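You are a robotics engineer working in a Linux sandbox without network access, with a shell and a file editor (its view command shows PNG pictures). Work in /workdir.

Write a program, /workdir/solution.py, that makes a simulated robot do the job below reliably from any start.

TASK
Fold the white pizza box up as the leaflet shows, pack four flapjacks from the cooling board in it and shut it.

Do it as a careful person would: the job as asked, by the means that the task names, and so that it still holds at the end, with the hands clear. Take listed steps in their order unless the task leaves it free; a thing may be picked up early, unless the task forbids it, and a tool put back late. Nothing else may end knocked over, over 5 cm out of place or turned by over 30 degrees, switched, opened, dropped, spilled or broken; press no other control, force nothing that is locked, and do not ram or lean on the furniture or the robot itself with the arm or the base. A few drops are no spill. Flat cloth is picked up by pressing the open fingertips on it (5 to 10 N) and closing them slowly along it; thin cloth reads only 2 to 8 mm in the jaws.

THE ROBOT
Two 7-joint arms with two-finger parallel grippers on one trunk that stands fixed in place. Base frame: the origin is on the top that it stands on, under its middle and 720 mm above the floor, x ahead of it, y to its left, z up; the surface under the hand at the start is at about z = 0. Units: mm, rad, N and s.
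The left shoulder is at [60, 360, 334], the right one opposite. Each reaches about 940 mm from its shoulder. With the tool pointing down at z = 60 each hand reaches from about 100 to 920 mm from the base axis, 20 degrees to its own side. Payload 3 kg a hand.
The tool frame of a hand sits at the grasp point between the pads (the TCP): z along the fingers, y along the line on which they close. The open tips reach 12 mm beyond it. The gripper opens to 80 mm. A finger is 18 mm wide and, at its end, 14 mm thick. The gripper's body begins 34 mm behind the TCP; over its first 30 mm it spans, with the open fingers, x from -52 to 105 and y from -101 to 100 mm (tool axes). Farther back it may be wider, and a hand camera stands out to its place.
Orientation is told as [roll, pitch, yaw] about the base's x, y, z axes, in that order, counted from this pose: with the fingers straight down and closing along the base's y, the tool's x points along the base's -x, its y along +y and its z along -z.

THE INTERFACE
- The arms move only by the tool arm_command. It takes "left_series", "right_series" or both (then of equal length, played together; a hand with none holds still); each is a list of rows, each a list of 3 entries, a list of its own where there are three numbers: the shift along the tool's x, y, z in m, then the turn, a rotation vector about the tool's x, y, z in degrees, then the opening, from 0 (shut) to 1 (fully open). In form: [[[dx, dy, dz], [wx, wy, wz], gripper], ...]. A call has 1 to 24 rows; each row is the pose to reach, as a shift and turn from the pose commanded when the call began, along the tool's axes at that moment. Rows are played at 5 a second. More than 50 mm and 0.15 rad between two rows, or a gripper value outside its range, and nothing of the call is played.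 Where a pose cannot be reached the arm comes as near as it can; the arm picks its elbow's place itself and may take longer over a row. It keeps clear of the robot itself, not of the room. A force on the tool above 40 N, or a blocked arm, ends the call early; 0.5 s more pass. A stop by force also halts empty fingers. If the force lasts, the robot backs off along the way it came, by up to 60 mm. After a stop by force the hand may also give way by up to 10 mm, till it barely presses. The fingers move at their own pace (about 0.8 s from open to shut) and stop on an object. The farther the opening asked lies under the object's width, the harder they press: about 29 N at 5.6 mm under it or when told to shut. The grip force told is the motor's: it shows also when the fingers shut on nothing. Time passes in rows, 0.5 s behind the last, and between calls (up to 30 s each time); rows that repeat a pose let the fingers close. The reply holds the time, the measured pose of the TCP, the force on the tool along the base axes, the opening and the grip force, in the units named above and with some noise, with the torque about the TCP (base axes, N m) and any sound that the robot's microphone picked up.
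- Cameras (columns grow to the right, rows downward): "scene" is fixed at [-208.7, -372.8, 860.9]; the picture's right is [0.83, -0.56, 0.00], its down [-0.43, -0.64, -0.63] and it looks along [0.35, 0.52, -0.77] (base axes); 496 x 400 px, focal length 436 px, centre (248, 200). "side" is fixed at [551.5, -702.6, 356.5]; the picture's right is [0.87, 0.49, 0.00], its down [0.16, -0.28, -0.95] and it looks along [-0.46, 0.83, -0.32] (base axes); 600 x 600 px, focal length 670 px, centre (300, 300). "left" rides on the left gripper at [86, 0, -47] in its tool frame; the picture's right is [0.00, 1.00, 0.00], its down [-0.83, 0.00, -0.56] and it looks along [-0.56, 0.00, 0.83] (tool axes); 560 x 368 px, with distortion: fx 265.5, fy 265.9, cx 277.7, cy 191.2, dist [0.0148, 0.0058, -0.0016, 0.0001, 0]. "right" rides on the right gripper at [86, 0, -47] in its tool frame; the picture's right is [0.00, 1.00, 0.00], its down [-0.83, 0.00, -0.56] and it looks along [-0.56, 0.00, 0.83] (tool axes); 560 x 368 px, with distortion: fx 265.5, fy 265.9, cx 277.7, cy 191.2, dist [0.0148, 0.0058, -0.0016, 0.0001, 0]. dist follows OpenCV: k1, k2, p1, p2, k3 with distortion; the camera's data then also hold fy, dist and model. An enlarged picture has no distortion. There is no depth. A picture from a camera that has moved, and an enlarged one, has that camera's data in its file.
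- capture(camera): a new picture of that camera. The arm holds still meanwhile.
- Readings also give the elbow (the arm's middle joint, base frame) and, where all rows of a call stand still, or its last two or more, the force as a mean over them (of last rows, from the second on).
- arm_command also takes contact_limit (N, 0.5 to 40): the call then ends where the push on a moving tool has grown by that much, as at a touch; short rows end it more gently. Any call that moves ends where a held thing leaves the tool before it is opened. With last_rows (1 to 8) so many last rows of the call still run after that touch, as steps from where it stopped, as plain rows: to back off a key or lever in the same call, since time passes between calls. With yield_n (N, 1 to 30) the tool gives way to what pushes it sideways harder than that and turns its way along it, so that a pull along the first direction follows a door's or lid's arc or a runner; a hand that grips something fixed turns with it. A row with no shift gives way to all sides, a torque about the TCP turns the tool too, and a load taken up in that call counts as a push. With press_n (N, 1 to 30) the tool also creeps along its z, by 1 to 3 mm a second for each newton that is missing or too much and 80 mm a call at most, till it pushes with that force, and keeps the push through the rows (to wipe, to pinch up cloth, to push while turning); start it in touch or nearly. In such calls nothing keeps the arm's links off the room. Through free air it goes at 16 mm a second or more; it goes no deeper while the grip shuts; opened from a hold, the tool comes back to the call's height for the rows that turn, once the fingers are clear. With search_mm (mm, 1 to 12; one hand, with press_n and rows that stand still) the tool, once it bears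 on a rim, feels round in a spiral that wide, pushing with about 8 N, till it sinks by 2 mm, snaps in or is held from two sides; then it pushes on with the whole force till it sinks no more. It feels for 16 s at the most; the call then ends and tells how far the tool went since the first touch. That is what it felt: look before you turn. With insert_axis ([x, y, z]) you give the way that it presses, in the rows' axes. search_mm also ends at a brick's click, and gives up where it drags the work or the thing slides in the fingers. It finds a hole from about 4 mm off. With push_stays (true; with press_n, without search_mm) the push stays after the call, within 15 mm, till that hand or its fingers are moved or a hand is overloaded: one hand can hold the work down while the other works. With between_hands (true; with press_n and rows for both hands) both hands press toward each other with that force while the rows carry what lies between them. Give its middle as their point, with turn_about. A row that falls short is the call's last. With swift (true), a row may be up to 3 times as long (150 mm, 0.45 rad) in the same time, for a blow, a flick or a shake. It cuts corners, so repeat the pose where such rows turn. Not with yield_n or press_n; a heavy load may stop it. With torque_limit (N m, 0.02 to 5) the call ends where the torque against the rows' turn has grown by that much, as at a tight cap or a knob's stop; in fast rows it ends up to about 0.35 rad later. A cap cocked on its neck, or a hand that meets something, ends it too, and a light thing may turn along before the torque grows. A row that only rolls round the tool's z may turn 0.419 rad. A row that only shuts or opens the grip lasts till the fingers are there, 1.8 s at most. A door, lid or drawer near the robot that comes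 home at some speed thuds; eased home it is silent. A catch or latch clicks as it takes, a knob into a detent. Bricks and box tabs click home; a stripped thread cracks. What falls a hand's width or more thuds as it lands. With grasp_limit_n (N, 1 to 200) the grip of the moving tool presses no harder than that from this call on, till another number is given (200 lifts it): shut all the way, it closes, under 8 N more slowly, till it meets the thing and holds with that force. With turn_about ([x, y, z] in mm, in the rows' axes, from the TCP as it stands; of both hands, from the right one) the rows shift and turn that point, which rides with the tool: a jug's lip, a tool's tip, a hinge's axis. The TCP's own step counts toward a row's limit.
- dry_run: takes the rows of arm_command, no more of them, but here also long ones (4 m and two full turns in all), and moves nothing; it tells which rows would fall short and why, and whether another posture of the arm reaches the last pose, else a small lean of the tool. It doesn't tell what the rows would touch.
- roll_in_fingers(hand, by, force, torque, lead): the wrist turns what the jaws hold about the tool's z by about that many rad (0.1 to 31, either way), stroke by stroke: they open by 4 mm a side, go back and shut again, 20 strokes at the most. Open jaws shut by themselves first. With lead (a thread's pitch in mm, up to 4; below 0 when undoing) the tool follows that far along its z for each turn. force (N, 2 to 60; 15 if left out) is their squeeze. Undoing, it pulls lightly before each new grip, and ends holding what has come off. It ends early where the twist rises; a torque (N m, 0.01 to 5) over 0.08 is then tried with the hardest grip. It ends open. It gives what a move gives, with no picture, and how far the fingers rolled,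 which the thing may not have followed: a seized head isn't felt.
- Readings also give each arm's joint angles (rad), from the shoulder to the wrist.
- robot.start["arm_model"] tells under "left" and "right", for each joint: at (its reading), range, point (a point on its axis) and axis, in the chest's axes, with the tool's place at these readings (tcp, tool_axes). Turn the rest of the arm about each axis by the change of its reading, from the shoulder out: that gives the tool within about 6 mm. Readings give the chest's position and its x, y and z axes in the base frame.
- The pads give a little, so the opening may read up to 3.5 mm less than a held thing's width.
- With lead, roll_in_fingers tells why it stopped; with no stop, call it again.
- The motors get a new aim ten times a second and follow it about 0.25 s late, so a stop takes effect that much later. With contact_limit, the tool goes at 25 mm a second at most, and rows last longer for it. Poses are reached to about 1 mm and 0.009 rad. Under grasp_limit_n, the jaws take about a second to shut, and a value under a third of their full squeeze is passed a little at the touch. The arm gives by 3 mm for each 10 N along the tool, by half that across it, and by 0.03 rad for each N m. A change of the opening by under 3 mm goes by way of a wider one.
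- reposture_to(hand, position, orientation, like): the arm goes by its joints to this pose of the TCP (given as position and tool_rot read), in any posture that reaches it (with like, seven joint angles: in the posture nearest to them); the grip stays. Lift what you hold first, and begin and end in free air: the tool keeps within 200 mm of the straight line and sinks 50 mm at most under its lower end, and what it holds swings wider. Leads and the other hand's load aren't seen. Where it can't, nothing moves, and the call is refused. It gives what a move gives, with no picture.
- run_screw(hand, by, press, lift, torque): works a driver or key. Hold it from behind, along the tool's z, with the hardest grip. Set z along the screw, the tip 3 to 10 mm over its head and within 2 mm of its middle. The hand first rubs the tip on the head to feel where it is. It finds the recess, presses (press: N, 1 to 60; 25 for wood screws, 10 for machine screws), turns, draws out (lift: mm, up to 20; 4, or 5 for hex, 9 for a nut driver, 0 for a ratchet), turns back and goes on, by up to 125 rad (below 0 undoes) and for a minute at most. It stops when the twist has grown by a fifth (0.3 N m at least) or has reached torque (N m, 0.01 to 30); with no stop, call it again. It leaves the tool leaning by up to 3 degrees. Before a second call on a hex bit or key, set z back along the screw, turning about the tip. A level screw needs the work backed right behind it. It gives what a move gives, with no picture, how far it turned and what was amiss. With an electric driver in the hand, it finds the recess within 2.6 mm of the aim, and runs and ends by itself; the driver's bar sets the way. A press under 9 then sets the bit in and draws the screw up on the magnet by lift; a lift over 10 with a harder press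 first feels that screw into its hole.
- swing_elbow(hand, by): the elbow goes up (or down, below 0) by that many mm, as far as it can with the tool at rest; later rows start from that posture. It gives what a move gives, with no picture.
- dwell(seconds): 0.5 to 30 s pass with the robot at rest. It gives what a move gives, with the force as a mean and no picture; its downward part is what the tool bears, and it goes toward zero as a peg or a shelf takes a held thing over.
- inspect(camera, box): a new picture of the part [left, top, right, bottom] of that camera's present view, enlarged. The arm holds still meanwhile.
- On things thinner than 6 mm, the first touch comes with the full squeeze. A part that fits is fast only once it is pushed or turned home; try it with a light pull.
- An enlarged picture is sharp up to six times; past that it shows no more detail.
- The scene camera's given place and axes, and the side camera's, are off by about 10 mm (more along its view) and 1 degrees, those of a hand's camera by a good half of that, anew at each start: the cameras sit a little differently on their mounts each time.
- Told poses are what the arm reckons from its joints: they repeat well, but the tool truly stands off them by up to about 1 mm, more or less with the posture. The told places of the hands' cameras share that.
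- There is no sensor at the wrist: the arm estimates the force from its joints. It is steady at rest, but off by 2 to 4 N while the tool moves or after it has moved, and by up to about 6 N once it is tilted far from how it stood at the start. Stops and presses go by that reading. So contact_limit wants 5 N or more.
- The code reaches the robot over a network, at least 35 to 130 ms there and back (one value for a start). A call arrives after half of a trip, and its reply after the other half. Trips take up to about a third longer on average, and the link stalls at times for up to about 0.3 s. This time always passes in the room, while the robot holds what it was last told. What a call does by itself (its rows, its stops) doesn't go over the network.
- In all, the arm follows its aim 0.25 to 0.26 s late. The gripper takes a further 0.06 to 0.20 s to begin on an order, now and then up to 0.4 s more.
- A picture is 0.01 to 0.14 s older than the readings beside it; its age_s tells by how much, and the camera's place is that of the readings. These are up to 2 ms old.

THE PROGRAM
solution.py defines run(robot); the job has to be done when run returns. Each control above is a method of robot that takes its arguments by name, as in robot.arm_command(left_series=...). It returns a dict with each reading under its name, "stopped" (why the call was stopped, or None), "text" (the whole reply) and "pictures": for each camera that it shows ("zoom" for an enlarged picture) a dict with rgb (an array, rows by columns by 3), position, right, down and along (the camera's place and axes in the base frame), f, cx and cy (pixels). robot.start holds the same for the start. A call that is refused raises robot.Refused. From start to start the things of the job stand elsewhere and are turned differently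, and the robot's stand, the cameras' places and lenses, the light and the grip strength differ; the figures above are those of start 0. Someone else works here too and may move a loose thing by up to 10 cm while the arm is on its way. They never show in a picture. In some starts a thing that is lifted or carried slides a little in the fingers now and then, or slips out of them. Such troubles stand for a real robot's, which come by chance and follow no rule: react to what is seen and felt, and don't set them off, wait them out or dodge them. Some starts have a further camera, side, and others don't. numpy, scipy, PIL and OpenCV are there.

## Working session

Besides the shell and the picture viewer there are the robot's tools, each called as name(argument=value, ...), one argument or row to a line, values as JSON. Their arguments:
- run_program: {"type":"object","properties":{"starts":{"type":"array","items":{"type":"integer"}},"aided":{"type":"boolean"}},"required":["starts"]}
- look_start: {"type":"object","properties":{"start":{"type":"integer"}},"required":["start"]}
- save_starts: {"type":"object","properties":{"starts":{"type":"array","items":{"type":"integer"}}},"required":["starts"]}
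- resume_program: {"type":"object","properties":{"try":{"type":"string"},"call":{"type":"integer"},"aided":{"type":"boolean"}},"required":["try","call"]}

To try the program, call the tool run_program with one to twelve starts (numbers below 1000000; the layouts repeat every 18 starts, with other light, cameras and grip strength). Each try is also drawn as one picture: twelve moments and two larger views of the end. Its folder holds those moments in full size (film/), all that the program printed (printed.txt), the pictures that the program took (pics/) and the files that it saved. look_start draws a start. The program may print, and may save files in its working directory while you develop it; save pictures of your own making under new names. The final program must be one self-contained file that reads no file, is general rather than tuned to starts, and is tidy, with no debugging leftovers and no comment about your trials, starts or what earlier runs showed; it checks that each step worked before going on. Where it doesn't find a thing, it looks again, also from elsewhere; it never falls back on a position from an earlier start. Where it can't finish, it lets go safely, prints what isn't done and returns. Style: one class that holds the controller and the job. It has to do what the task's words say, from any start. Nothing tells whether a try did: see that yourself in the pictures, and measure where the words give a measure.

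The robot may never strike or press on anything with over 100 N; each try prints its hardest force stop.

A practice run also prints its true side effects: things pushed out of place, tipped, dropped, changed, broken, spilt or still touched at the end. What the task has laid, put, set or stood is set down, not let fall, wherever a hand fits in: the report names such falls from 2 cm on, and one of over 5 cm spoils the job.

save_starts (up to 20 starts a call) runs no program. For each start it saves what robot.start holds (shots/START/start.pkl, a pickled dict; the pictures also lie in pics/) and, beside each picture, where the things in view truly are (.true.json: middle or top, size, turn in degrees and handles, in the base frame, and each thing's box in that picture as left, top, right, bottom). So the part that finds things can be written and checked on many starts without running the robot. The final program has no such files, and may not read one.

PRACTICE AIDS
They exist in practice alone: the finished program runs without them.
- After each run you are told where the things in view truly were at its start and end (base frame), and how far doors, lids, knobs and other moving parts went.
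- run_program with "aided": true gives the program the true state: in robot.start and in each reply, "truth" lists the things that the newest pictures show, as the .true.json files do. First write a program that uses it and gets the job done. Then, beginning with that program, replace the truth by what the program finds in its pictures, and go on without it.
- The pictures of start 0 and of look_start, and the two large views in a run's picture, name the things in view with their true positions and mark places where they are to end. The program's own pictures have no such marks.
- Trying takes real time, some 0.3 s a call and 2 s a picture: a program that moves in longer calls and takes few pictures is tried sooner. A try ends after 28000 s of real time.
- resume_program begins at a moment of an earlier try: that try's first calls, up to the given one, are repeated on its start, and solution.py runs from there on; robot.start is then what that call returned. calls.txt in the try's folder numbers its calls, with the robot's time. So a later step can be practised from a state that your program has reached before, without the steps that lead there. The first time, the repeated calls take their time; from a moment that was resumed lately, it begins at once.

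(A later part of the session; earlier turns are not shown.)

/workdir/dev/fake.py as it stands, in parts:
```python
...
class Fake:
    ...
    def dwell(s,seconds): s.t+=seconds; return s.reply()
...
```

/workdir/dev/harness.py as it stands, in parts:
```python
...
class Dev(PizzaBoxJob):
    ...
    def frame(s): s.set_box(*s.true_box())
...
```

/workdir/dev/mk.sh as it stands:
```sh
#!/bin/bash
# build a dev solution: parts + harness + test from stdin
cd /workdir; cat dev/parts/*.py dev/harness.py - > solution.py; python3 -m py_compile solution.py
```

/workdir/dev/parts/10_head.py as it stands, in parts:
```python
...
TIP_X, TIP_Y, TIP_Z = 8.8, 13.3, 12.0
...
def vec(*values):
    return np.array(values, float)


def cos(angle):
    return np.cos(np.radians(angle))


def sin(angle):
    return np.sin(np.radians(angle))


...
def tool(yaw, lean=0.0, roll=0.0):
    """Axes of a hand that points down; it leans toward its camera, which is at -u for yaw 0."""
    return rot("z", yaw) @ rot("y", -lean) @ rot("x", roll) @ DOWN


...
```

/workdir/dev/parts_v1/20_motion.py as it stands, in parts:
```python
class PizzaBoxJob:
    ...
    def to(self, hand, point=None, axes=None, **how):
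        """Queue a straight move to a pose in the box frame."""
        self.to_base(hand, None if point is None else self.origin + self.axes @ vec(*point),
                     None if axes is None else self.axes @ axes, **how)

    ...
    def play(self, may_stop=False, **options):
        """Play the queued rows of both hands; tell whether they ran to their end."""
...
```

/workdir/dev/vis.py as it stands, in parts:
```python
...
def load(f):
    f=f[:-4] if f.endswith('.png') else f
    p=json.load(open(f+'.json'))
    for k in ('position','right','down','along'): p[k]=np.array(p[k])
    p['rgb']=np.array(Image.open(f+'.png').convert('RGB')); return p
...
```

run_program(
  starts=[3,5,6,9,10,12],
  aided=true,
)

```text
start 3: the program ran to its end; ended at 297 s after 134 calls; force stops 1, the hardest at 44 N; side effects: bake box front is still touched; bake box inner is still touched; bake box flap is still touched; picture: runs/064_start3/film.png
truly, at the start (base frame, mm): white pizza box middle [136.0, -126.0, 2.0], turned -88.0 degrees; flapjack middle [48.0, 226.0, 19.0], turned -84.0 degrees; white pizza box inside top [137.0, -126.0, 3.0], turned -88.0 degrees; flapjack middle [152.0, 134.0, 19.0], turned -83.0 degrees; flapjack middle [48.0, 134.0, 19.0], turned -87.0 degrees; flapjack middle [152.0, 226.0, 19.0], turned -91.0 degrees; leaflet middle [400.0, 313.0, 133.0], turned -87.0 degrees; white pizza box lid flap middle [423.0, -118.0, 2.0], turned to 0.0 degrees (shut 90.0, open 0.0); white pizza box left lid wing middle [332.0, -34.0, 2.0], turned to 0.0 degrees (shut 90.0, open 0.0); white pizza box lid middle [332.0, -121.0, 2.0], turned to 0.0 degrees (shut 90.0, open 0.0)
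truly, at the end (base frame, mm): white pizza box middle [256.0, -130.0, 2.0], turned -90.0 degrees; flapjack middle [48.0, 226.0, 19.0], turned -84.0 degrees; white pizza box inside top [258.0, -130.0, 3.0], turned -90.0 degrees; flapjack middle [152.0, 134.0, 19.0], turned -83.0 degrees; flapjack middle [48.0, 134.0, 19.0], turned -87.0 degrees; flapjack middle [152.0, 226.0, 19.0], turned -91.0 degrees; white pizza box left front ear middle [178.0, -76.0, 21.0], turned to 89.5 degrees (shut 90.0, open 0.0); white pizza box inner wall middle [181.0, -130.0, 22.0], turned to 99.8 degrees (shut 90.0, open 0.0); white pizza box front wall middle [175.0, -130.0, 21.0], turned to 89.5 degrees (shut 90.0, open 0.0); white pizza box wall top middle [178.0, -130.0, 40.0], turned to 80.8 degrees (shut 90.0, open 0.0); white pizza box lid middle [379.0, -130.0, 78.0], turned to 88.3 degrees (shut 90.0, open 0.0); white pizza box lid flap middle [381.0, -130.0, 169.0], turned to 2.9 degrees (shut 90.0, open 0.0); white pizza box left side middle [256.0, -53.0, 21.0], turned to 88.3 degrees (shut 90.0, open 0.0); white pizza box right front ear middle [178.0, -183.0, 21.0], turned to 89.5 degrees (shut 90.0, open 0.0); white pizza box left lid wing middle [379.0, -43.0, 81.0], turned to 0.1 degrees (shut 90.0, open 0.0); white pizza box right lid wing middle [379.0, -216.0, 81.0], turned to 0.1 degrees (shut 90.0, open 0.0)
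truly, parts that move: white pizza box lid flap turns from 90 (shut) to 0 (open) degrees: 0 at the start, -0.5 to 2.9 on the way, 2.9 at the end; white pizza box left lid wing turns from 90 (shut) to 0 (open) degrees: 0 at the start, 0 to 0.1 on the way, 0.1 at the end; white pizza box lid turns from 90 (shut) to 0 (open) degrees: 0 at the start, 0 to 88.3 on the way, 88.3 at the end; white pizza box back wall turns from 90 (shut) to 0 (open) degrees: -0 at the start, -0.6 to 0.4 on the way, -0 at the end; white pizza box left back ear turns from 90 (shut) to 0 (open) degrees: 0 at the start, -25.3 to 151.3 on the way, 80.9 at the end; white pizza box right lid wing turns from 90 (shut) to 0 (open) degrees: 0 at the start, 0 to 0.1 on the way, 0.1 at the end; white pizza box right back ear turns from 90 (shut) to 0 (open) degrees: 0 at the start, -27.9 to 149.6 on the way, 80 at the end; white pizza box left side turns from 90 (shut) to 0 (open) degrees: 0 at the start, 0 to 144.9 on the way, 88.3 at the end

start 5: the program ran to its end; ended at 55 s after 29 calls; force stops 1, the hardest at 40 N; side effects: bake box is still touched; picture: runs/064_start5/film.png
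truly, at the start (base frame, mm): white pizza box middle [179.0, -124.0, 2.0], turned -95.0 degrees; flapjack middle [202.0, 226.0, 19.0], turned -91.0 degrees; white pizza box inside top [181.0, -124.0, 3.0], turned -95.0 degrees; flapjack middle [98.0, 226.0, 19.0], turned -84.0 degrees; flapjack middle [202.0, 134.0, 19.0], turned -83.0 degrees; flapjack middle [98.0, 134.0, 19.0], turned -87.0 degrees; leaflet middle [469.0, 302.0, 133.0], turned -81.0 degrees; white pizza box lid flap middle [465.0, -148.0, 2.0], turned to 0.0 degrees (shut 90.0, open 0.0); white pizza box left lid wing middle [385.0, -55.0, 2.0], turned to 0.0 degrees (shut 90.0, open 0.0); white pizza box lid middle [375.0, -140.0, 2.0], turned to 0.0 degrees (shut 90.0, open 0.0); light switch middle [739.0, 550.0, 430.0], turned to 8.0 degrees (shut -8.0, open 8.0); white pizza box left back ear middle [287.0, -37.0, 2.0], turned to 0.0 degrees (shut 90.0, open 0.0); white pizza box right lid wing middle [370.0, -227.0, 2.0], turned to 0.0 degrees (shut 90.0, open 0.0); white pizza box back wall middle [280.0, -132.0, 2.0], turned to -0.0 degrees (shut 90.0, open 0.0); white pizza box right back ear middle [271.0, -227.0, 2.0], turned to 0.0 degrees (shut 90.0, open 0.0); white pizza box left side middle [187.0, -29.0, 2.0], turned to 0.0 degrees (shut 90.0, open 0.0)
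truly, at the end (base frame, mm): white pizza box middle [322.0, -136.0, 2.0], turned -89.0 degrees; flapjack middle [202.0, 226.0, 19.0], turned -91.0 degrees; white pizza box inside top [323.0, -136.0, 3.0], turned -89.0 degrees; flapjack middle [98.0, 226.0, 19.0], turned -84.0 degrees; flapjack middle [202.0, 134.0, 19.0], turned -83.0 degrees; white pizza box left side middle [320.0, -42.0, 9.0], turned to 23.4 degrees (shut 90.0, open 0.0); white pizza box right side middle [324.0, -231.0, 2.0], turned to 0.7 degrees (shut 90.0, open 0.0); white pizza box left front ear middle [218.0, -44.0, 9.0], turned to 0.0 degrees (shut 90.0, open 0.0); white pizza box back wall middle [422.0, -134.0, 2.0], turned to 0.0 degrees (shut 90.0, open 0.0); white pizza box right back ear middle [424.0, -229.0, 2.0], turned to 0.2 degrees (shut 90.0, open 0.0); white pizza box front wall middle [221.0, -138.0, 2.0], turned to 0.0 degrees (shut 90.0, open 0.0); white pizza box right front ear middle [222.0, -233.0, 2.0], turned to 0.0 degrees (shut 90.0, open 0.0); white pizza box left back ear middle [420.0, -40.0, 9.0], turned to 0.1 degrees (shut 90.0, open 0.0); white pizza box wall top middle [199.0, -138.0, 2.0], turned to -0.0 degrees (shut 90.0, open 0.0); white pizza box inner wall middle [177.0, -139.0, 2.0], turned to -0.0 degrees (shut 90.0, open 0.0); white pizza box lid middle [518.0, -132.0, 2.0], turned to -0.0 degrees (shut 90.0, open 0.0)
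truly, parts that move: white pizza box lid flap turns from 90 (shut) to 0 (open) degrees: 0 at the start, 0 to 0 on the way, 0 at the end; white pizza box left lid wing turns from 90 (shut) to 0 (open) degrees: 0 at the start, 0 to 0 on the way, 0 at the end; white pizza box lid turns from 90 (shut) to 0 (open) degrees: 0 at the start, 0 to 0 on the way, -0 at the end; light switch turns from -8 (shut) to 8 (open) degrees: 8 at the start, 8 to 8 on the way, 8 at the end; white pizza box left back ear turns from 90 (shut) to 0 (open) degrees: 0 at the start, 0 to 0.2 on the way, 0.1 at the end; white pizza box right lid wing turns from 90 (shut) to 0 (open) degrees: 0 at the start, 0 to 0 on the way, 0 at the end; white pizza box back wall turns from 90 (shut) to 0 (open) degrees: -0 at the start, -0 to 0.2 on the way, 0 at the end; white pizza box right back ear turns from 90 (shut) to 0 (open) degrees: 0 at the start, 0 to 0.2 on the way, 0.2 at the end

start 6: the program ran to its end; ended at 286 s after 134 calls; force stops 1, the hardest at 40 N; side effects: bake box front is still touched; bake box inner is still touched; bake box flap is still touched; picture: runs/064_start6/film.png
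truly, at the start (base frame, mm): white pizza box middle [168.0, -112.0, 2.0], turned -92.0 degrees; flapjack middle [98.0, 226.0, 19.0], turned -84.0 degrees; white pizza box inside top [170.0, -112.0, 3.0], turned -92.0 degrees; flapjack middle [202.0, 134.0, 19.0], turned -83.0 degrees; flapjack middle [202.0, 226.0, 19.0], turned -91.0 degrees; flapjack middle [98.0, 134.0, 19.0], turned -87.0 degrees; leaflet middle [468.0, 292.0, 133.0], turned -98.0 degrees; white pizza box left lid wing middle [370.0, -33.0, 2.0], turned to 0.0 degrees (shut 90.0, open 0.0); white pizza box lid flap middle [456.0, -122.0, 2.0], turned to 0.0 degrees (shut 90.0, open 0.0); white pizza box lid middle [365.0, -119.0, 2.0], turned to 0.0 degrees (shut 90.0, open 0.0); white pizza box left back ear middle [271.0, -20.0, 2.0], turned to 0.0 degrees (shut 90.0, open 0.0); light switch middle [739.0, 550.0, 430.0], turned to 8.0 degrees (shut -8.0, open 8.0); white pizza box back wall middle [269.0, -116.0, 2.0], turned to -0.0 degrees (shut 90.0, open 0.0); white pizza box right lid wing middle [364.0, -205.0, 2.0], turned to 0.0 degrees (shut 90.0, open 0.0); cooling board middle [150.0, 180.0, 4.0], turned -90.0 degrees
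truly, at the end (base frame, mm): white pizza box middle [257.0, -129.0, 2.0], turned -90.0 degrees; flapjack middle [98.0, 226.0, 19.0], turned -84.0 degrees; white pizza box inside top [259.0, -129.0, 3.0], turned -90.0 degrees; flapjack middle [202.0, 134.0, 19.0], turned -83.0 degrees; flapjack middle [202.0, 226.0, 19.0], turned -91.0 degrees; flapjack middle [98.0, 134.0, 19.0], turned -87.0 degrees; white pizza box left front ear middle [179.0, -76.0, 22.0], turned to 89.5 degrees (shut 90.0, open 0.0); white pizza box front wall middle [176.0, -130.0, 21.0], turned to 89.5 degrees (shut 90.0, open 0.0); white pizza box inner wall middle [182.0, -130.0, 23.0], turned to 100.9 degrees (shut 90.0, open 0.0); white pizza box lid middle [376.0, -128.0, 79.0], turned to 90.2 degrees (shut 90.0, open 0.0); white pizza box wall top middle [179.0, -130.0, 41.0], turned to 79.7 degrees (shut 90.0, open 0.0); white pizza box lid flap middle [375.0, -128.0, 170.0], turned to -0.0 degrees (shut 90.0, open 0.0); white pizza box left side middle [257.0, -52.0, 21.0], turned to 88.3 degrees (shut 90.0, open 0.0); white pizza box right lid wing middle [376.0, -215.0, 81.0], turned to 0.1 degrees (shut 90.0, open 0.0); white pizza box right front ear middle [179.0, -183.0, 22.0], turned to 89.5 degrees (shut 90.0, open 0.0); white pizza box left lid wing middle [375.0, -42.0, 81.0], turned to 0.1 degrees (shut 90.0, open 0.0)
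truly, parts that move: white pizza box left lid wing turns from 90 (shut) to 0 (open) degrees: 0 at the start, 0 to 0.1 on the way, 0.1 at the end; white pizza box lid flap turns from 90 (shut) to 0 (open) degrees: 0 at the start, 0 to 1.3 on the way, -0 at the end; white pizza box lid turns from 90 (shut) to 0 (open) degrees: 0 at the start, -0.1 to 90.2 on the way, 90.2 at the end; white pizza box left back ear turns from 90 (shut) to 0 (open) degrees: 0 at the start, -27 to 151.8 on the way, 81.3 at the end; light switch turns from -8 (shut) to 8 (open) degrees: 8 at the start, 8 to 8 on the way, 8 at the end; white pizza box back wall turns from 90 (shut) to 0 (open) degrees: -0 at the start, -0.8 to 0.3 on the way, 0.1 at the end; white pizza box right lid wing turns from 90 (shut) to 0 (open) degrees: 0 at the start, 0 to 0.1 on the way, 0.1 at the end; white pizza box right back ear turns from 90 (shut) to 0 (open) degrees: 0 at the start, -27.9 to 148.5 on the way, 79.1 at the end

start 9: the program ran to its end; ended at 84 s after 35 calls; force stops 1, the hardest at 40 N; side effects: none; picture: runs/064_start9/film.png
truly, at the start (base frame, mm): white pizza box middle [188.0, -116.0, 2.0], turned -91.0 degrees; flapjack middle [98.0, 226.0, 19.0], turned -84.0 degrees; white pizza box inside top [190.0, -116.0, 3.0], turned -91.0 degrees; flapjack middle [202.0, 226.0, 19.0], turned -91.0 degrees; flapjack middle [202.0, 134.0, 19.0], turned -83.0 degrees; flapjack middle [98.0, 134.0, 19.0], turned -87.0 degrees; light switch middle [739.0, 550.0, 430.0], turned to 8.0 degrees (shut -8.0, open 8.0); leaflet middle [460.0, 300.0, 133.0], turned -95.0 degrees; white pizza box lid flap middle [475.0, -122.0, 2.0], turned to 0.0 degrees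 (shut 90.0, open 0.0); white pizza box left lid wing middle [389.0, -34.0, 2.0], turned to 0.0 degrees (shut 90.0, open 0.0); white pizza box lid middle [384.0, -120.0, 2.0], turned to 0.0 degrees (shut 90.0, open 0.0); white pizza box right lid wing middle [385.0, -206.0, 2.0], turned to 0.0 degrees (shut 90.0, open 0.0)
truly, at the end (base frame, mm): white pizza box middle [319.0, -117.0, 2.0], turned -90.0 degrees; flapjack middle [98.0, 226.0, 19.0], turned -84.0 degrees; white pizza box inside top [321.0, -117.0, 3.0], turned -90.0 degrees; flapjack middle [202.0, 226.0, 19.0], turned -91.0 degrees; flapjack middle [202.0, 134.0, 19.0], turned -83.0 degrees; flapjack middle [98.0, 134.0, 19.0], turned -87.0 degrees; white pizza box left side middle [319.0, -39.0, 21.0], turned to 86.7 degrees (shut 90.0, open 0.0); white pizza box right lid wing middle [518.0, -203.0, 2.0], turned to 0.0 degrees (shut 90.0, open 0.0); white pizza box left front ear middle [218.0, -34.0, 20.0], turned to -12.5 degrees (shut 90.0, open 0.0); white pizza box right back ear middle [419.0, -212.0, 2.0], turned to 0.2 degrees (shut 90.0, open 0.0); white pizza box left back ear middle [419.0, -35.0, 20.0], turned to -12.4 degrees (shut 90.0, open 0.0); white pizza box front wall middle [218.0, -117.0, 2.0], turned to 0.1 degrees (shut 90.0, open 0.0); white pizza box wall top middle [196.0, -117.0, 2.0], turned to -0.0 degrees (shut 90.0, open 0.0); white pizza box lid middle [515.0, -117.0, 2.0], turned to -0.2 degrees (shut 90.0, open 0.0); white pizza box inner wall middle [174.0, -117.0, 2.0], turned to -0.0 degrees (shut 90.0, open 0.0); white pizza box back wall middle [420.0, -117.0, 2.0], turned to 0.1 degrees (shut 90.0, open 0.0)
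truly, parts that move: light switch turns from -8 (shut) to 8 (open) degrees: 8 at the start, 8 to 8 on the way, 8 at the end; white pizza box lid flap turns from 90 (shut) to 0 (open) degrees: 0 at the start, 0 to 0 on the way, 0 at the end; white pizza box left lid wing turns from 90 (shut) to 0 (open) degrees: 0 at the start, 0 to 0 on the way, 0 at the end; white pizza box lid turns from 90 (shut) to 0 (open) degrees: 0 at the start, -0.2 to 0 on the way, -0.2 at the end; white pizza box right lid wing turns from 90 (shut) to 0 (open) degrees: 0 at the start, 0 to 0 on the way, 0 at the end; white pizza box back wall turns from 90 (shut) to 0 (open) degrees: -0 at the start, -0 to 0.2 on the way, 0.1 at the end; white pizza box left back ear turns from 90 (shut) to 0 (open) degrees: 0 at the start, -27 to 0.2 on the way, -12.4 at the end; white pizza box right back ear turns from 90 (shut) to 0 (open) degrees: 0 at the start, 0 to 0.2 on the way, 0.2 at the end

start 10: the program ran to its end; ended at 82 s after 35 calls; force stops 1, the hardest at 40 N; side effects: bake box right back ear is still touched; picture: runs/064_start10/film.png
truly, at the start (base frame, mm): white pizza box middle [159.0, -128.0, 2.0], turned -92.0 degrees; flapjack middle [98.0, 134.0, 19.0], turned -87.0 degrees; white pizza box inside top [160.0, -128.0, 3.0], turned -92.0 degrees; flapjack middle [202.0, 134.0, 19.0], turned -83.0 degrees; flapjack middle [202.0, 226.0, 19.0], turned -91.0 degrees; flapjack middle [98.0, 226.0, 19.0], turned -84.0 degrees; leaflet middle [459.0, 318.0, 133.0], turned -96.0 degrees; white pizza box left lid wing middle [360.0, -47.0, 2.0], turned to 0.0 degrees (shut 90.0, open 0.0); white pizza box lid flap middle [446.0, -136.0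, 2.0], turned to 0.0 degrees (shut 90.0, open 0.0)
truly, at the end (base frame, mm): white pizza box middle [330.0, -120.0, 2.0], turned -89.0 degrees; flapjack middle [98.0, 134.0, 19.0], turned -87.0 degrees; white pizza box inside top [332.0, -120.0, 3.0], turned -89.0 degrees; flapjack middle [202.0, 134.0, 19.0], turned -83.0 degrees; flapjack middle [202.0, 226.0, 19.0], turned -91.0 degrees; flapjack middle [98.0, 226.0, 19.0], turned -84.0 degrees; white pizza box right back ear middle [431.0, -214.0, 2.0], turned to 0.0 degrees (shut 90.0, open 0.0); white pizza box left side middle [330.0, -42.0, 21.0], turned to 85.4 degrees (shut 90.0, open 0.0); white pizza box left front ear middle [228.0, -39.0, 20.0], turned to -8.9 degrees (shut 90.0, open 0.0); white pizza box right lid wing middle [530.0, -204.0, 2.0], turned to 0.0 degrees (shut 90.0, open 0.0); white pizza box back wall middle [431.0, -119.0, 2.0], turned to 0.0 degrees (shut 90.0, open 0.0); white pizza box lid middle [527.0, -118.0, 2.0], turned to -0.0 degrees (shut 90.0, open 0.0); white pizza box right side middle [331.0, -216.0, 2.0], turned to 0.0 degrees (shut 90.0, open 0.0); white pizza box front wall middle [230.0, -121.0, 2.0], turned to 0.0 degrees (shut 90.0, open 0.0); white pizza box left back ear middle [429.0, -38.0, 20.0], turned to -8.9 degrees (shut 90.0, open 0.0); white pizza box wall top middle [207.0, -121.0, 2.0], turned to -0.0 degrees (shut 90.0, open 0.0)
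truly, parts that move: white pizza box left lid wing turns from 90 (shut) to 0 (open) degrees: 0 at the start, 0 to 0 on the way, 0 at the end; white pizza box lid flap turns from 90 (shut) to 0 (open) degrees: 0 at the start, 0 to 0 on the way, 0 at the end; white pizza box lid turns from 90 (shut) to 0 (open) degrees: 0 at the start, 0 to 0 on the way, -0 at the end; white pizza box left back ear turns from 90 (shut) to 0 (open) degrees: 0 at the start, -21.7 to 0.1 on the way, -8.9 at the end; white pizza box back wall turns from 90 (shut) to 0 (open) degrees: -0 at the start, -0 to 0.2 on the way, 0 at the end; white pizza box right lid wing turns from 90 (shut) to 0 (open) degrees: 0 at the start, 0 to 0 on the way, 0 at the end; white pizza box right back ear turns from 90 (shut) to 0 (open) degrees: 0 at the start, 0 to 0.1 on the way, 0 at the end; white pizza box left side turns from 90 (shut) to 0 (open) degrees: 0 at the start, -0.1 to 143.5 on the way, 85.4 at the end

start 12: the program ran to its end; ended at 92 s after 42 calls; force stops 0; side effects: bake box is still touched; picture: runs/064_start12/film.png
truly, at the start (base frame, mm): white pizza box middle [166.0, -126.0, 2.0], turned -92.0 degrees; flapjack middle [202.0, 134.0, 19.0], turned -83.0 degrees; white pizza box inside top [168.0, -126.0, 3.0], turned -92.0 degrees; flapjack middle [98.0, 134.0, 19.0], turned -87.0 degrees; flapjack middle [202.0, 226.0, 19.0], turned -91.0 degrees; flapjack middle [98.0, 226.0, 19.0], turned -84.0 degrees; leaflet middle [460.0, 295.0, 133.0], turned -98.0 degrees; light switch middle [739.0, 550.0, 430.0], turned to 8.0 degrees (shut -8.0, open 8.0); white pizza box lid flap middle [454.0, -134.0, 2.0], turned to 0.0 degrees (shut 90.0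, open 0.0); white pizza box left lid wing middle [368.0, -46.0, 2.0], turned to 0.0 degrees (shut 90.0, open 0.0); white pizza box lid middle [363.0, -132.0, 2.0], turned to 0.0 degrees (shut 90.0, open 0.0); white pizza box left back ear middle [269.0, -34.0, 2.0], turned to 0.0 degrees (shut 90.0, open 0.0); white pizza box right lid wing middle [363.0, -218.0, 2.0], turned to 0.0 degrees (shut 90.0, open 0.0); white pizza box back wall middle [267.0, -129.0, 2.0], turned to -0.0 degrees (shut 90.0, open 0.0)
truly, at the end (base frame, mm): white pizza box middle [294.0, -100.0, 2.0], turned -97.0 degrees; flapjack middle [202.0, 134.0, 19.0], turned -83.0 degrees; white pizza box inside top [295.0, -100.0, 3.0], turned -97.0 degrees; flapjack middle [202.0, 226.0, 19.0], turned -91.0 degrees; flapjack middle [98.0, 226.0, 19.0], turned -84.0 degrees; white pizza box left side middle [303.0, -23.0, 21.0], turned to 86.0 degrees (shut 90.0, open 0.0); white pizza box back wall middle [394.0, -112.0, 2.0], turned to 0.1 degrees (shut 90.0, open 0.0); white pizza box left back ear middle [402.0, -31.0, 20.0], turned to -11.1 degrees (shut 90.0, open 0.0); white pizza box right back ear middle [381.0, -207.0, 2.0], turned to 0.1 degrees (shut 90.0, open 0.0); white pizza box front wall middle [194.0, -87.0, 2.0], turned to 0.1 degrees (shut 90.0, open 0.0); white pizza box left front ear middle [203.0, -6.0, 20.0], turned to -11.1 degrees (shut 90.0, open 0.0); white pizza box right side middle [282.0, -195.0, 2.0], turned to 0.0 degrees (shut 90.0, open 0.0); white pizza box wall top middle [171.0, -85.0, 2.0], turned to -0.0 degrees (shut 90.0, open 0.0); white pizza box inner wall middle [149.0, -82.0, 2.0], turned to -0.0 degrees (shut 90.0, open 0.0); white pizza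 box right lid wing middle [480.0, -210.0, 2.0], turned to 0.0 degrees (shut 90.0, open 0.0); white pizza box right front ear middle [181.0, -182.0, 2.0], turned to 0.0 degrees (shut 90.0, open 0.0)
truly, parts that move: light switch turns from -8 (shut) to 8 (open) degrees: 8 at the start, 8 to 8 on the way, 8 at the end; white pizza box lid flap turns from 90 (shut) to 0 (open) degrees: 0 at the start, 0 to 0 on the way, 0 at the end; white pizza box left lid wing turns from 90 (shut) to 0 (open) degrees: 0 at the start, 0 to 0 on the way, 0 at the end; white pizza box lid turns from 90 (shut) to 0 (open) degrees: 0 at the start, 0 to 0 on the way, 0 at the end; white pizza box left back ear turns from 90 (shut) to 0 (open) degrees: 0 at the start, -24.9 to 0.1 on the way, -11.1 at the end; white pizza box right lid wing turns from 90 (shut) to 0 (open) degrees: 0 at the start, 0 to 0 on the way, 0 at the end; white pizza box back wall turns from 90 (shut) to 0 (open) degrees: -0 at the start, -0 to 0.2 on the way, 0.1 at the end; white pizza box right back ear turns from 90 (shut) to 0 (open) degrees: 0 at the start, 0 to 0.2 on the way, 0.1 at the end
```

```bash
cd /workdir; cat > dev/log.sh <<'E'
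#!/bin/bash
# log.sh RUNDIR from to : calls from..to of a run, without cakes unless CAKE=1
f=/workdir/runs/$1/printed.txt
awk -v a=${2:-0} -v b=${3:-9999} '{ if ($1 ~ /^[0-9]+$/) n=$1; if (n>=a && n<=b) print }' $f | { if [ -z "$CAKE" ]; then sed 's/cake([^)]*) *//g'; else cat; fi; } | sed 's/ *$//; s/  */ /g; s/\[ /[/g' | grep -v '^$' | grep -v '^ *File\|^Traceback\|^ *\^\|^ raise\|capt t0$' | cut -c1-${W:-260}
E
chmod +x dev/log.sh; dev/log.sh 064_start5 0; echo; dev/log.sh 064_start9 30; echo; dev/log.sh 064_start10 3 14;  dev/log.sh 064_start10 33; echo; dev/log.sh 064_start12 3 14; dev/log.sh 064_start12 38
```

```text
1 keep t4 R[19.6 31.7 240.3] F[1 -1 1] w80.0 BOX(179,-124,2 y-5 t0)
 located first [-139.6 -23.2] -4.6
3 keep t6 R[160.5 11.3 200.3] F[2 0 -1] w80.0
 located second [0. 0.] 0.0
5 keep t9 R[-61.1 -0.1 75.4] F[2 0 0] w70.1
 located slots [0. 0.] 0.0
7 draw_blank t10 R[-80.9 -0.9 21.1] F[1 -2 1] w70.1
8 draw_blank t11 R[-79.9 0.7 21.2] F[0 -2 1] w70.1
9 draw_blank t13 R[-80. 0.7 18. ] F[0 -1 1] w70.1 TOUCH5
10 draw_blank t15 R[-71.7 0.6 16.1] F[-1 -1 1] w70.1 BOX(181,-124,2 y-5 t0)
11 draw_blank t19 R[-73.2 -0.6 16.7] F[-1 -2 2] w70.1 BOX(321,-124,2 y-1 t0)
12 draw_blank t21 R[30.6 -1.2 120.7] F[-1 -2 0] w70.1
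13 keep t24 R[40.1 9.4 190.9] F[-1 -1 0] w70.1
 located flat [1.1 -12. ] -0.6
15 hold t26 R[15. -51.5 90.5] F[1 -2 0] w64.0
16 hold repo t32 R[15. -50.2 80.1] F[-1 0 1] w64.0
17 hold t34 R[14.8 -49.8 16.7] F[-1 -1 5] w64.3
18 hold t35 R[14.8 -49.7 16.2] F[-3 -5 25] w64.3
19 fold_sides t39 L[-74.4 253.4 260. ] F[1 2 -1] w80.0
20 fold_over t40 L[-30.9 128.2 71.9] F[0 2 -2] w0.0
21 fold_over repo t42 L[-29.8 128.4 50.3] F[-2 2 -2] w0.0
22 fold_over t43 L[-30.2 127.4 15. ] F[0 3 -1] w0.0
23 fold_over t45 L[-30. 127.2 12.4] F[-3 0 0] w0.0 TOUCH7
24 fold_over t46 L[-30.1 127.2 12.4] F[-3 0 0] w0.0
25 fold_over t47 L[-29.9 126. 13.3] F[-2 1 -4] w0.0
26 fold_over t48 L[-30.3 122.7 13. ] F[1 18 4] w0.0
27 fold_over t51 L[-30.8 106.9 43.3] F[-7 18 8] w0.0 ls=52
28 fold_over t53 L[-30.2 119.8 15.6] F[-1 3 -2] w0.0 ls=23
29 fold_over t55 L[-29.6 108.6 32.2] F[1 3 -2] w0.0 BOX(322,-136,2 y1 t0) stopped in row 6 (right hand): the force on the tool passed its limit at 40 N (the readings are from after the stop); the commanded pose is now the measured one
 self.play()
 ~~~~~~~~~^^
<run_path>.Trouble: the left hand was held up: stopped in row 6 (right hand): the force on the tool passed its limit at 40 N (the readings are from after the stop); the commanded pose is now the measured one

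30 fold_over t64 L[-29.4 62.7 30.8] F[-2 12 11] w0.0 lbe=-16 lfe=-16 ls=143
31 fold_over dwel t76 L[-29.4 61.8 29.6] F[-2 9 8] w0.0 R[14.8 -50.4 16.3] F[2 -6 27] w64.2 lbe=-27 lfe=-27 ls=146
32 fold_over t78 L[-29.9 104.2 63. ] F[0 -1 -2] w0.0 lbe=-12 lfe=-12 ls=87
33 let_go t80 R[15.3 -48.6 58.3] F[1 0 -1] w64.2
34 fold_sides t81 R[50.3 -129.8 70.6] F[1 2 0] w64.2
35 fold_sides repo t84 R[189.1 -152. 29.9] F[2 -2 4] w64.2 stopped (right hand): the force on the tool passed its limit at 40 N (the readings are from after the stop); the commanded pose is now the measured one
 self.posture_base(hand, self.origin + self.axes @ vec(*point), self.axes @ axes, like)
 ~~~~~~~~~~~~~~~~~^^^^^^^^^^^^^^^^^^^^^^^^^^^^^^^^^^^^^^^^^^^^^^^^^^^^^^^^^^^^^^^^^^^^^
<run_path>.Trouble: the right arm was held up: stopped (right hand): the force on the tool passed its limit at 40 N (the readings are from after the stop); the commanded pose is now the measured one

3 keep t7 R[180.5 8.1 200.3] F[0 0 5] w79.9
 located second [0. 0.] 0.0
5 keep t9 R[-60.3 -0.6 74.4] F[0 -2 4] w70.0
 located slots [0. 0.] -0.0
7 draw_blank t11 R[-80.5 -0.7 20.9] F[2 -2 6] w70.0
8 draw_blank t12 R[-79.7 -0.1 20.4] F[0 0 5] w70.0
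9 draw_blank t13 R[-80.1 0.4 18.1] F[0 -2 6] w70.0 TOUCH5
10 draw_blank t15 R[-71.8 0.4 16.3] F[-1 -1 8] w70.0 BOX(161,-128,2 y-2 t0)
11 draw_blank t20 R[-72.5 -0.5 16.7] F[-2 -1 7] w70.0 BOX(321,-122,2 y0 t0)
12 draw_blank t22 R[30.9 -1.2 120.3] F[-2 1 4] w70.0
13 keep t24 R[40.3 9.7 190.4] F[1 1 3] w70.0
 located flat [1.1 -10. ] -0.6
33 let_go t79 R[14.7 -49. 59.1] F[0 -2 4] w64.0
34 fold_sides t80 R[50.4 -129.5 71. ] F[-1 -1 4] w64.0
35 fold_sides repo t82 R[133.7 -75.1 27.7] F[-3 0 7] w64.0 BOX(330,-120,2 y1 t0) stopped (right hand): the force on the tool passed its limit at 40 N (the readings are from after the stop); the commanded pose is now the measured one
 self.posture_base(hand, self.origin + self.axes @ vec(*point), self.axes @ axes, like)
 ~~~~~~~~~~~~~~~~~^^^^^^^^^^^^^^^^^^^^^^^^^^^^^^^^^^^^^^^^^^^^^^^^^^^^^^^^^^^^^^^^^^^^^
<run_path>.Trouble: the right arm was held up: stopped (right hand): the force on the tool passed its limit at 40 N (the readings are from after the stop); the commanded pose is now the measured one

3 keep t7 R[173.5 6.6 200.1] F[1 -1 1] w80.0
 located second [0. 0.] 0.0
5 keep t9 R[-60.6 0.1 75. ] F[1 0 0] w69.9
 located slots [0. 0.] -0.0
7 draw_blank t11 R[-80.9 -0.2 20.4] F[2 -2 0] w69.9
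8 draw_blank t12 R[-80. 0.2 21.6] F[0 -1 1] w69.9
9 draw_blank t14 R[-79.9 0.3 18.3] F[1 -1 2] w69.9 TOUCH7
10 draw_blank t15 R[-71.6 0.3 16.2] F[0 -3 3] w69.9 BOX(169,-126,2 y-1 t0)
11 draw_blank t20 R[-72.3 -0.1 16.7] F[-1 -2 4] w69.9 BOX(321,-122,2 y0 t0)
12 draw_blank t22 R[30.5 -0.8 120.2] F[1 -2 0] w69.9
13 keep t25 R[40.3 9.8 190.3] F[0 0 -2] w69.9
 located flat [2.1 -10. ] -0.6
38 hold t86 L[10.3 38.8 90.8] F[-1 0 0] w64.4
39 hold repo t87 L[9.6 38.2 80.4] F[-1 -1 0] w64.4
40 hold t90 L[9.6 37.6 16.7] F[-2 0 4] w64.4
41 hold t91 L[10.4 36.5 16.1] F[-6 8 24] w64.4
42 fold_over t92 R[88.9 -124.4 113.1] F[2 0 0] w21.4 right hand OOR: row 2 (row 2: the arm would meet the robot's body; short by 26.0 mm and 0.035 rad)
 self.play()
 ~~~~~~~~~^^
<run_path>.Trouble: the right hand was held up: out of reach
```

```bash
cd /workdir; cat > dev/hj.py <<'E'
import sys,pickle,numpy as np
np.set_printoptions(precision=2,suppress=True,linewidth=200)
h=pickle.load(open(f'/workdir/runs/{sys.argv[1]}/hist.pkl','rb')); k=sys.argv[2]
for n in sys.argv[3:]:
    r=h[int(n)-1]
    if k+'_position' in r: print(n,r['clock'],np.array(r[k+'_position']),np.array(r[k+'_ft_force']),np.array(r[k+'_joint angles']))
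E
python3 dev/hj.py 064_start5 right 13 15 16 18 25 26 27 28 29; python3 dev/hj.py 064_start9 right 15 16 26 27 28 29 30 34 35;  python3 dev/hj.py 064_start3 right 15 16 33 34 35 36; dev/log.sh 064_start3 24 31; dev/log.sh 064_start3 124;  dev/log.sh 064_start6 131
```

```text
13 23.7 [ 360.1 -102.6  190.9] [-0.8 -1.1 -0.3] [ 0.78 -0.09  0.02  2.54 -0.29  0.96 -0.57]
15 26.0 [ 335.5 -175.6   90.5] [ 0.5 -1.7  0.4] [ 1.01 -0.01 -0.3   2.91  1.    0.18 -1.82]
16 31.5 [ 335.5 -174.3   80.1] [-1.3  0.   0.9] [ 0.32  0.3  -0.01  2.5  -2.49 -0.34  1.28]
18 35.3 [ 335.3 -173.8   16.2] [-3.3 -5.  29.8] [ 0.07  0.5   0.2   2.49 -2.37 -0.16  1.07]
25 46.9 [ 335.4 -173.5   16.2] [-1.9 -5.7 27.3] [ 0.07  0.5   0.2   2.49 -2.37 -0.16  1.07]
26 48.4 [ 335.5 -174.    16.2] [-1.7 -8.3 27.1] [ 0.08  0.5   0.19  2.49 -2.37 -0.16  1.06]
27 51.2 [ 335.3 -174.7   16.2] [ -0.6 -10.3  27.2] [ 0.09  0.5   0.18  2.49 -2.37 -0.16  1.06]
28 53.4 [ 335.4 -174.6   16.2] [-0.7 -8.9 26.8] [ 0.09  0.5   0.18  2.49 -2.37 -0.16  1.06]
29 55.1 [ 335.5 -174.7   16.7] [0.4 1.4 0.9] [ 0.1   0.49  0.17  2.49 -2.37 -0.16  1.06]
15 26.5 [ 333.9 -166.2   91.2] [-0.7 -0.3  0.3] [ 0.92 -0.   -0.18  2.9   0.98  0.17 -1.78]
16 31.8 [ 334.6 -166.8   80.5] [ 0.1 -0.7  0.2] [ 0.57  0.3  -0.27  2.53 -2.29 -0.37  1.09]
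26 49.7 [ 334.5 -165.8   16.6] [ 1.4 -2.7 27.3] [ 0.05  0.48  0.19  2.56 -2.04 -0.13  0.71]
27 52.5 [ 334.3 -166.6   16.3] [ 2.2 -6.4 28.2] [ 0.06  0.48  0.18  2.56 -2.04 -0.13  0.7 ]
28 54.8 [ 334.3 -166.6   16.3] [ 2.4 -6.5 28.1] [ 0.06  0.48  0.18  2.56 -2.04 -0.13  0.7 ]
29 60.2 [ 334.3 -166.5   16.3] [ 2.3 -6.  27.9] [ 0.06  0.48  0.18  2.56 -2.04 -0.13  0.7 ]
30 63.6 [ 334.3 -166.5   16.3] [ 2.4 -6.3 27.4] [ 0.06  0.48  0.18  2.56 -2.04 -0.13  0.7 ]
34 80.7 [ 369.  -246.3   70.6] [0.7 1.7 0.3] [ 0.87  0.43 -0.68  2.43 -2.48 -0.45  1.21]
35 84.0 [ 507.6 -269.9   29.9] [ 2.  -2.3  3.6] [-0.27  0.46  0.44  2.43 -1.51  0.52  0.47]
15 28.4 [ 335.9 -165.8   89.2] [-0.7 -0.4  0.8] [ 1.03  0.01 -0.3   2.89  1.    0.19 -1.81]
16 33.6 [ 335.4 -166.1   79.5] [0.5 0.2 0.2] [ 0.57  0.3  -0.27  2.53 -2.27 -0.37  1.07]
33 81.7 [ 335.9 -166.2   16.3] [ 1.1 -7.  26.9] [ 0.06  0.48  0.17  2.56 -2.02 -0.14  0.67]
34 82.9 [ 336.2 -163.9   58.4] [-0.6 -2.9 -0.2] [ 0.53  0.36 -0.25  2.56 -2.08 -0.33  0.85]
35 84.3 [ 371.3 -246.5   69.9] [-0.7 -0.1  0.5] [ 0.88  0.44 -0.68  2.42 -2.48 -0.46  1.2 ]
36 89.3 [ 390.4 -226.   140. ] [-0.2  0.3 -0.9] [-1.45  1.15  1.62  2.74 -1.35  1.21 -0.3 ]
24 fold_over t50 L[-30.1 128.4 12.4] F[1 -1 1] w0.0 TOUCH7
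25 fold_over t50 L[-30.6 127.4 12.2] F[1 0 1] w0.0
26 fold_over t51 L[-29.9 127.1 13.2] F[0 -1 2] w0.0
27 fold_over t53 L[-30. 123.1 13.1] F[1 16 6] w0.0
28 fold_over t56 L[-30.9 106.9 43.7] F[-6 16 10] w0.0 ls=52
29 fold_over t58 L[-30.1 119.7 15.8] F[-1 4 2] w0.0 ls=24
30 fold_over t64 L[-29.4 78.9 40.7] F[0 8 3] w0.0 ls=108
31 fold_over t67 L[-29.3 63.7 31.2] F[-1 10 11] w0.0 lbe=-16 lfe=-16 ls=142
124 slide_box t270 L[-77.9 42. 21.3] F[-1 1 2] w9.2 BOX(258,-130,2 y0 t0)
125 raise_lid t271 R[316.6 0. 15.1] F[0 0 2] w0.0
126 raise_lid t274 R[316.8 -0.1 12.3] F[0 -1 2] w0.0 TOUCH8
127 raise_lid t274 R[316. 0.5 12.2] F[0 -1 2] w0.0
128 raise_lid t275 R[315.1 -0.2 13.4] F[0 -1 1] w0.0
129 raise_lid t278 R[309.2 -0.2 14.3] F[0 -1 0] w0.0 BOX(256,-130,2 y0 t0) TOUCH10
130 raise_lid t284 R[285.5 -0.3 104.8] F[8 -1 2] w0.0 BOX(254,-130,2 y0 t0) bw~9 l=18 lf=3
131 raise_lid t287 R[308.2 -1.1 16.2] F[4 -1 1] w0.0 bw~-1 l=2 lf=1
132 raise_lid t292 R[183.7 -0.2 166.8] F[3 -2 1] w0.0 BOX(256,-130,2 y0 t0) iw=100 l=72
133 raise_lid t295 R[118.5 -0.8 168.4] F[2 -2 0] w0.0 bw~11 l=84 lf=-0
134 raise_lid t296 R[138.6 0.1 119.5] F[1 -2 14] w0.0 bw~-1 l=88 lf=3 wt=81 stopped in row 5 (right hand): the force on the tool passed its limit at 44 N (the readings are from after the stop); the commanded pose is now the measured one
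 self.play()
 ~~~~~~~~~^^
<run_path>.Trouble: the right hand was held up: stopped in row 5 (right hand): the force on the tool passed its limit at 44 N (the readings are from after the stop); the commanded pose is now the measured one
131 raise_lid t277 R[309.3 -0.5 15.6] F[5 -1 -1] w0.0 bw~-1 l=2
132 raise_lid t283 R[184.3 0.1 166.9] F[5 0 3] w0.0 BOX(257,-129,2 y0 t0) l=71
133 raise_lid t285 R[118.6 -0.5 168. ] F[2 1 -1] w0.0 bw~11 l=84 lf=0
134 raise_lid t286 R[133.4 0.5 122.9] F[2 0 0] w4.8 bw~1 l=90 stopped in row 5 (right hand): the force on the tool passed its limit at 40 N (the readings are from after the stop); the commanded pose is now the measured one
 self.play()
 ~~~~~~~~~^^
<run_path>.Trouble: the right hand was held up: stopped in row 5 (right hand): the force on the tool passed its limit at 40 N (the readings are from after the stop); the commanded pose is now the measured one
```

```bash
cd /workdir; cat > dev/rep.py <<'E'
import sys,pickle,numpy as np,re
np.set_printoptions(precision=1,suppress=True,linewidth=200)
for run in sys.argv[1:]:
    h=pickle.load(open(f'/workdir/runs/{run}/hist.pkl','rb'))
    for l in open(f'/workdir/runs/{run}/printed.txt'):
        m=re.match(r'(\d+) (\S+) repo t\d+ (.)',l)
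        if m:
            n=int(m[1]); k={'L':'left','R':'right'}[m[3]]; a=[x for x in h[:n-1] if k+'_position' in x][-1]; b=h[n-1]
            qa,qb=np.array(a[k+'_joint angles']),np.array(b[k+'_joint angles'])
            print(n,m[2],m[3],'%.1fs'%(b['clock']-a['clock']),np.array(b[k+'_position']).astype(int),qa,qb,'d%.1f'%np.abs(qa-qb).max())
E
python3 dev/rep.py 064_start3; dev/log.sh 064_start3 36 123 | grep -v "hold\|repo" | cut -c1-150 | awk 'NR%1==0' | grep "located\|=\|heard\|click"; cd dev; ./mk.sh <<'E'
def test(j):
    j.frame(); j.jaw['left']=0
    def corner(reach,z,**how):
        axes=tool(-90); j.to('left',vec(-30,76+reach,z+.4)-axes@vec(-TIP_X,0,TIP_Z),axes,**how)
    for a in range(20,60,10): corner(38*cos(a)-2,max(3,38*sin(a)-8.5))
    for a in (54,57,60): corner(38*cos(a)+1.5*sin(a),38*sin(a)-8.5)
    j.play()
    j.robot.dwell(seconds=.5)
E
```

```text
16 hold R 5.2s [ 335 -166   79] [ 1.   0.  -0.3  2.9  1.   0.2 -1.8] [ 0.6  0.3 -0.3  2.5 -2.3 -0.4  1.1] d3.3
21 fold_over L 2.0s [290  12  49] [ 0.3  0.3  0.6  2.6 -0.5  0.3 -0.2] [ 1.   0.3  0.   2.6 -0.   0.2 -0.6] d0.7
36 fold_sides R 5.0s [ 390 -226  140] [ 0.9  0.4 -0.7  2.4 -2.5 -0.5  1.2] [-1.4  1.1  1.6  2.7 -1.4  1.2 -0.3] d2.3
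39 hold L 1.0s [366 -76  80] [ 0.8  0.4  0.2  2.4  0.2  0.2 -0.8] [ 0.7  0.4  0.3  2.4  0.1  0.2 -0.7] d0.1
43 fold_over R 2.0s [ 419 -240   50] [-1.3  1.2  1.4  2.6 -1.5  1.1 -0.4] [-0.8  0.5  0.9  2.7 -1.1  0.4 -0.5] d0.7
60 hold L 0.9s [ 262 -124   80] [ 1.5  0.4 -0.3  2.3 -0.1  0.4  1.4] [ 1.6  0.4 -0.4  2.3 -0.   0.4  1.4] d0.1
64 fold_all_ea R 1.1s [ 474 -137   75] [-0.8  0.8  1.2  2.4 -1.2  0.8 -2. ] [-0.8  0.9  1.2  2.4 -1.3  0.9 -1.9] d0.2
74 hold R 1.1s [ 522 -103   80] [-0.7  1.   1.2  2.2 -1.2  1.  -2. ] [-0.6  0.8  1.1  2.2 -1.1  0.8 -2. ] d0.2
89 hold R 0.9s [ 420 -123   79] [-0.8  0.7  1.2  2.4 -0.8  0.9 -2.1] [-0.7  0.8  1.2  2.4 -0.9  0.9 -2.1] d0.1
93 roll_front L 1.0s [ 183 -130   49] [ 1.2  0.4  0.1  2.4 -0.1  0.4 -0.1] [ 1.3  0.4  0.   2.4 -0.   0.4 -0.2] d0.1
111 click_tabs R 3.9s [ 430 -211  110] [-1.1  0.4  1.2  2.6 -0.6  0.4 -1. ] [ 0.3  0.4 -0.1  2.2 -2.7 -0.6  1.3] d2.3
113 click_tabs R 1.1s [ 291 -201   79] [ 0.2  0.2  0.   2.7 -2.4 -0.3  1. ] [ 0.1  0.2  0.2  2.7 -2.5 -0.3  1.1] d0.2
120 fold_lid R 3.8s [ 480 -196  109] [ 0.1  0.4  0.1  2.1 -2.8 -0.6  1.4] [-0.9  0.5  1.2  2.5 -0.9  0.6 -0.8] d2.2
123 fold_lid R 1.0s [ 565 -137  109] [-0.7  0.9  1.2  2.1 -1.   0.9 -2. ] [-0.7  0.8  1.1  2.1 -1.   0.9 -2. ] d0.1
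 located left side [39. -1.7] 4.0
50 fold_over t109 R[50.8 -107.9 44. ] F[0 -18 13] w0.0 BOX(362,-115,1 y4 t0) rs=53
51 fold_over t111 R[49.1 -121. 15.9] F[-2 -7 2] w0.0 rs=24
52 fold_over t116 R[49.3 -79.7 40.5] F[-1 -6 2] w0.0 rs=109
53 fold_over t120 R[49.3 -64.7 30.9] F[-2 -11 13] w0.0 rbe=-18 rfe=-18 rs=143
54 fold_over dwel t132 L[12. 36.5 15.9] F[-2 9 27] w64.3 R[49.8 -63.9 29.4] F[-3 -9 11] w0.0 rbe=-28 rfe=-28 rs=146
55 fold_over t134 R[49. -105.6 63. ] F[0 -1 0] w0.0 rbe=-13 rfe=-13 rs=87
 located right side [1.9 -1.2] 0.6
65 fold_ears t154 R[72.9 13. 31.9] F[1 -1 1] w50.0 lbe=126 ls=90
66 fold_ears t157 R[58.3 20.2 32.1] F[1 -1 1] w49.8 lbe=151 ls=85
67 fold_ears t158 R[95. 18.4 67.3] F[0 -2 0] w50.0 lbe=81 ls=80
68 fold_ears t164 R[68. -14.2 31.9] F[0 -1 1] w50.4 rbe=133 rs=89
69 fold_ears t166 R[58.8 -20. 32. ] F[2 0 1] w50.2 rbe=150 rs=86
70 fold_ears t167 R[94.9 -18.3 66.9] F[0 -1 0] w50.4 rbe=80 rs=81
 located back ears [1. -0.1] 0.0
78 fold_ears t181 L[-68.1 14.1 31.8] F[-3 2 1] w50.8 lfe=132 ls=91
79 fold_ears t184 L[-58.1 19.5 32. ] F[-3 0 3] w50.8 lfe=148 ls=86
80 fold_ears t185 L[-94.8 18.1 66.8] F[1 1 1] w50.8 lfe=80
81 fold_ears t191 L[-68.2 -15.5 31.5] F[-2 1 2] w50.8 rfe=136 rs=90
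82 fold_ears t193 L[-58.4 -20. 32. ] F[-1 1 2] w50.6 rfe=152 rs=85
83 fold_ears t194 L[-95.1 -18.4 66.7] F[-1 1 0] w50.6 rfe=82
86 keep t200 R[40.1 -11.5 130. ] F[1 0 0] w79.8 ls=81 rs=81
 located front ears [0. 0.] 0.0
99 roll_front t218 L[-154.8 -0.7 46.5] F[-10 3 9] w0.0 BOX(365,-115,1 y5 t0) iw=18 wt=39
100 roll_front t220 L[-169.8 -0.4 18.4] F[-6 1 3] w0.0 iw=4 wt=16
101 roll_front t224 L[-112.8 42.3 79.5] F[-2 -2 2] w34.0 fw=72 iw=10 lfe=85 rfe=86 wt=30
102 roll_front t229 L[-75.3 42.6 56.3] F[-6 3 9] w48.1 fw=92 iw=29 lfe=103 rfe=103 wt=59
103 roll_front t231 L[-69.8 42.3 46.2] F[-1 -1 6] w42.6 fw=89 iw=58 lfe=95 ls=82 rfe=95 rs=82 wt=56
104 roll_front t233 L[-68.3 42.6 35.4] F[1 -2 3] w35.7 fw=87 iw=74 lfe=90 ls=84 rfe=90 rs=84 wt=60
105 roll_front t234 L[-69.1 42.9 26. ] F[2 1 7] w25.8 iw=93 lfe=89 rfe=89
106 roll_front t236 L[-70.8 43.2 22.5] F[5 1 5] w21.4 fw=88 iw=101 ls=86 rs=86 wt=59
107 roll_front t237 L[-75.6 43.2 21.2] F[4 0 1] w10.5 fw=90 iw=116 ls=87 rs=87 wt=61
108 roll_front t239 L[-76.3 43.2 21.2] F[4 3 1] w8.8 iw=118
110 click_tabs t243 R[90.3 -99.9 110.7] F[-1 -1 0] w0.0
112 click_tabs t249 R[-78.4 -100.3 90.4] F[1 -1 0] w0.0
114 click_tabs t251 R[-78.1 -64.1 59.3] F[0 -1 1] w0.0
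115 click_tabs t252 L[-77.7 43.6 21.4] F[-1 0 2] w10.5 iw=120 wt=56
116 click_tabs t255 R[-77.5 -63.2 55.1] F[1 -6 21] w0.0 iw=99 ls=88 rs=88 wt=82 heard: click, click
117 click_tabs t256 L[-77.8 44. 21.2] F[0 0 2] w9.2
 located front [0.2 2. ] 0.0
```

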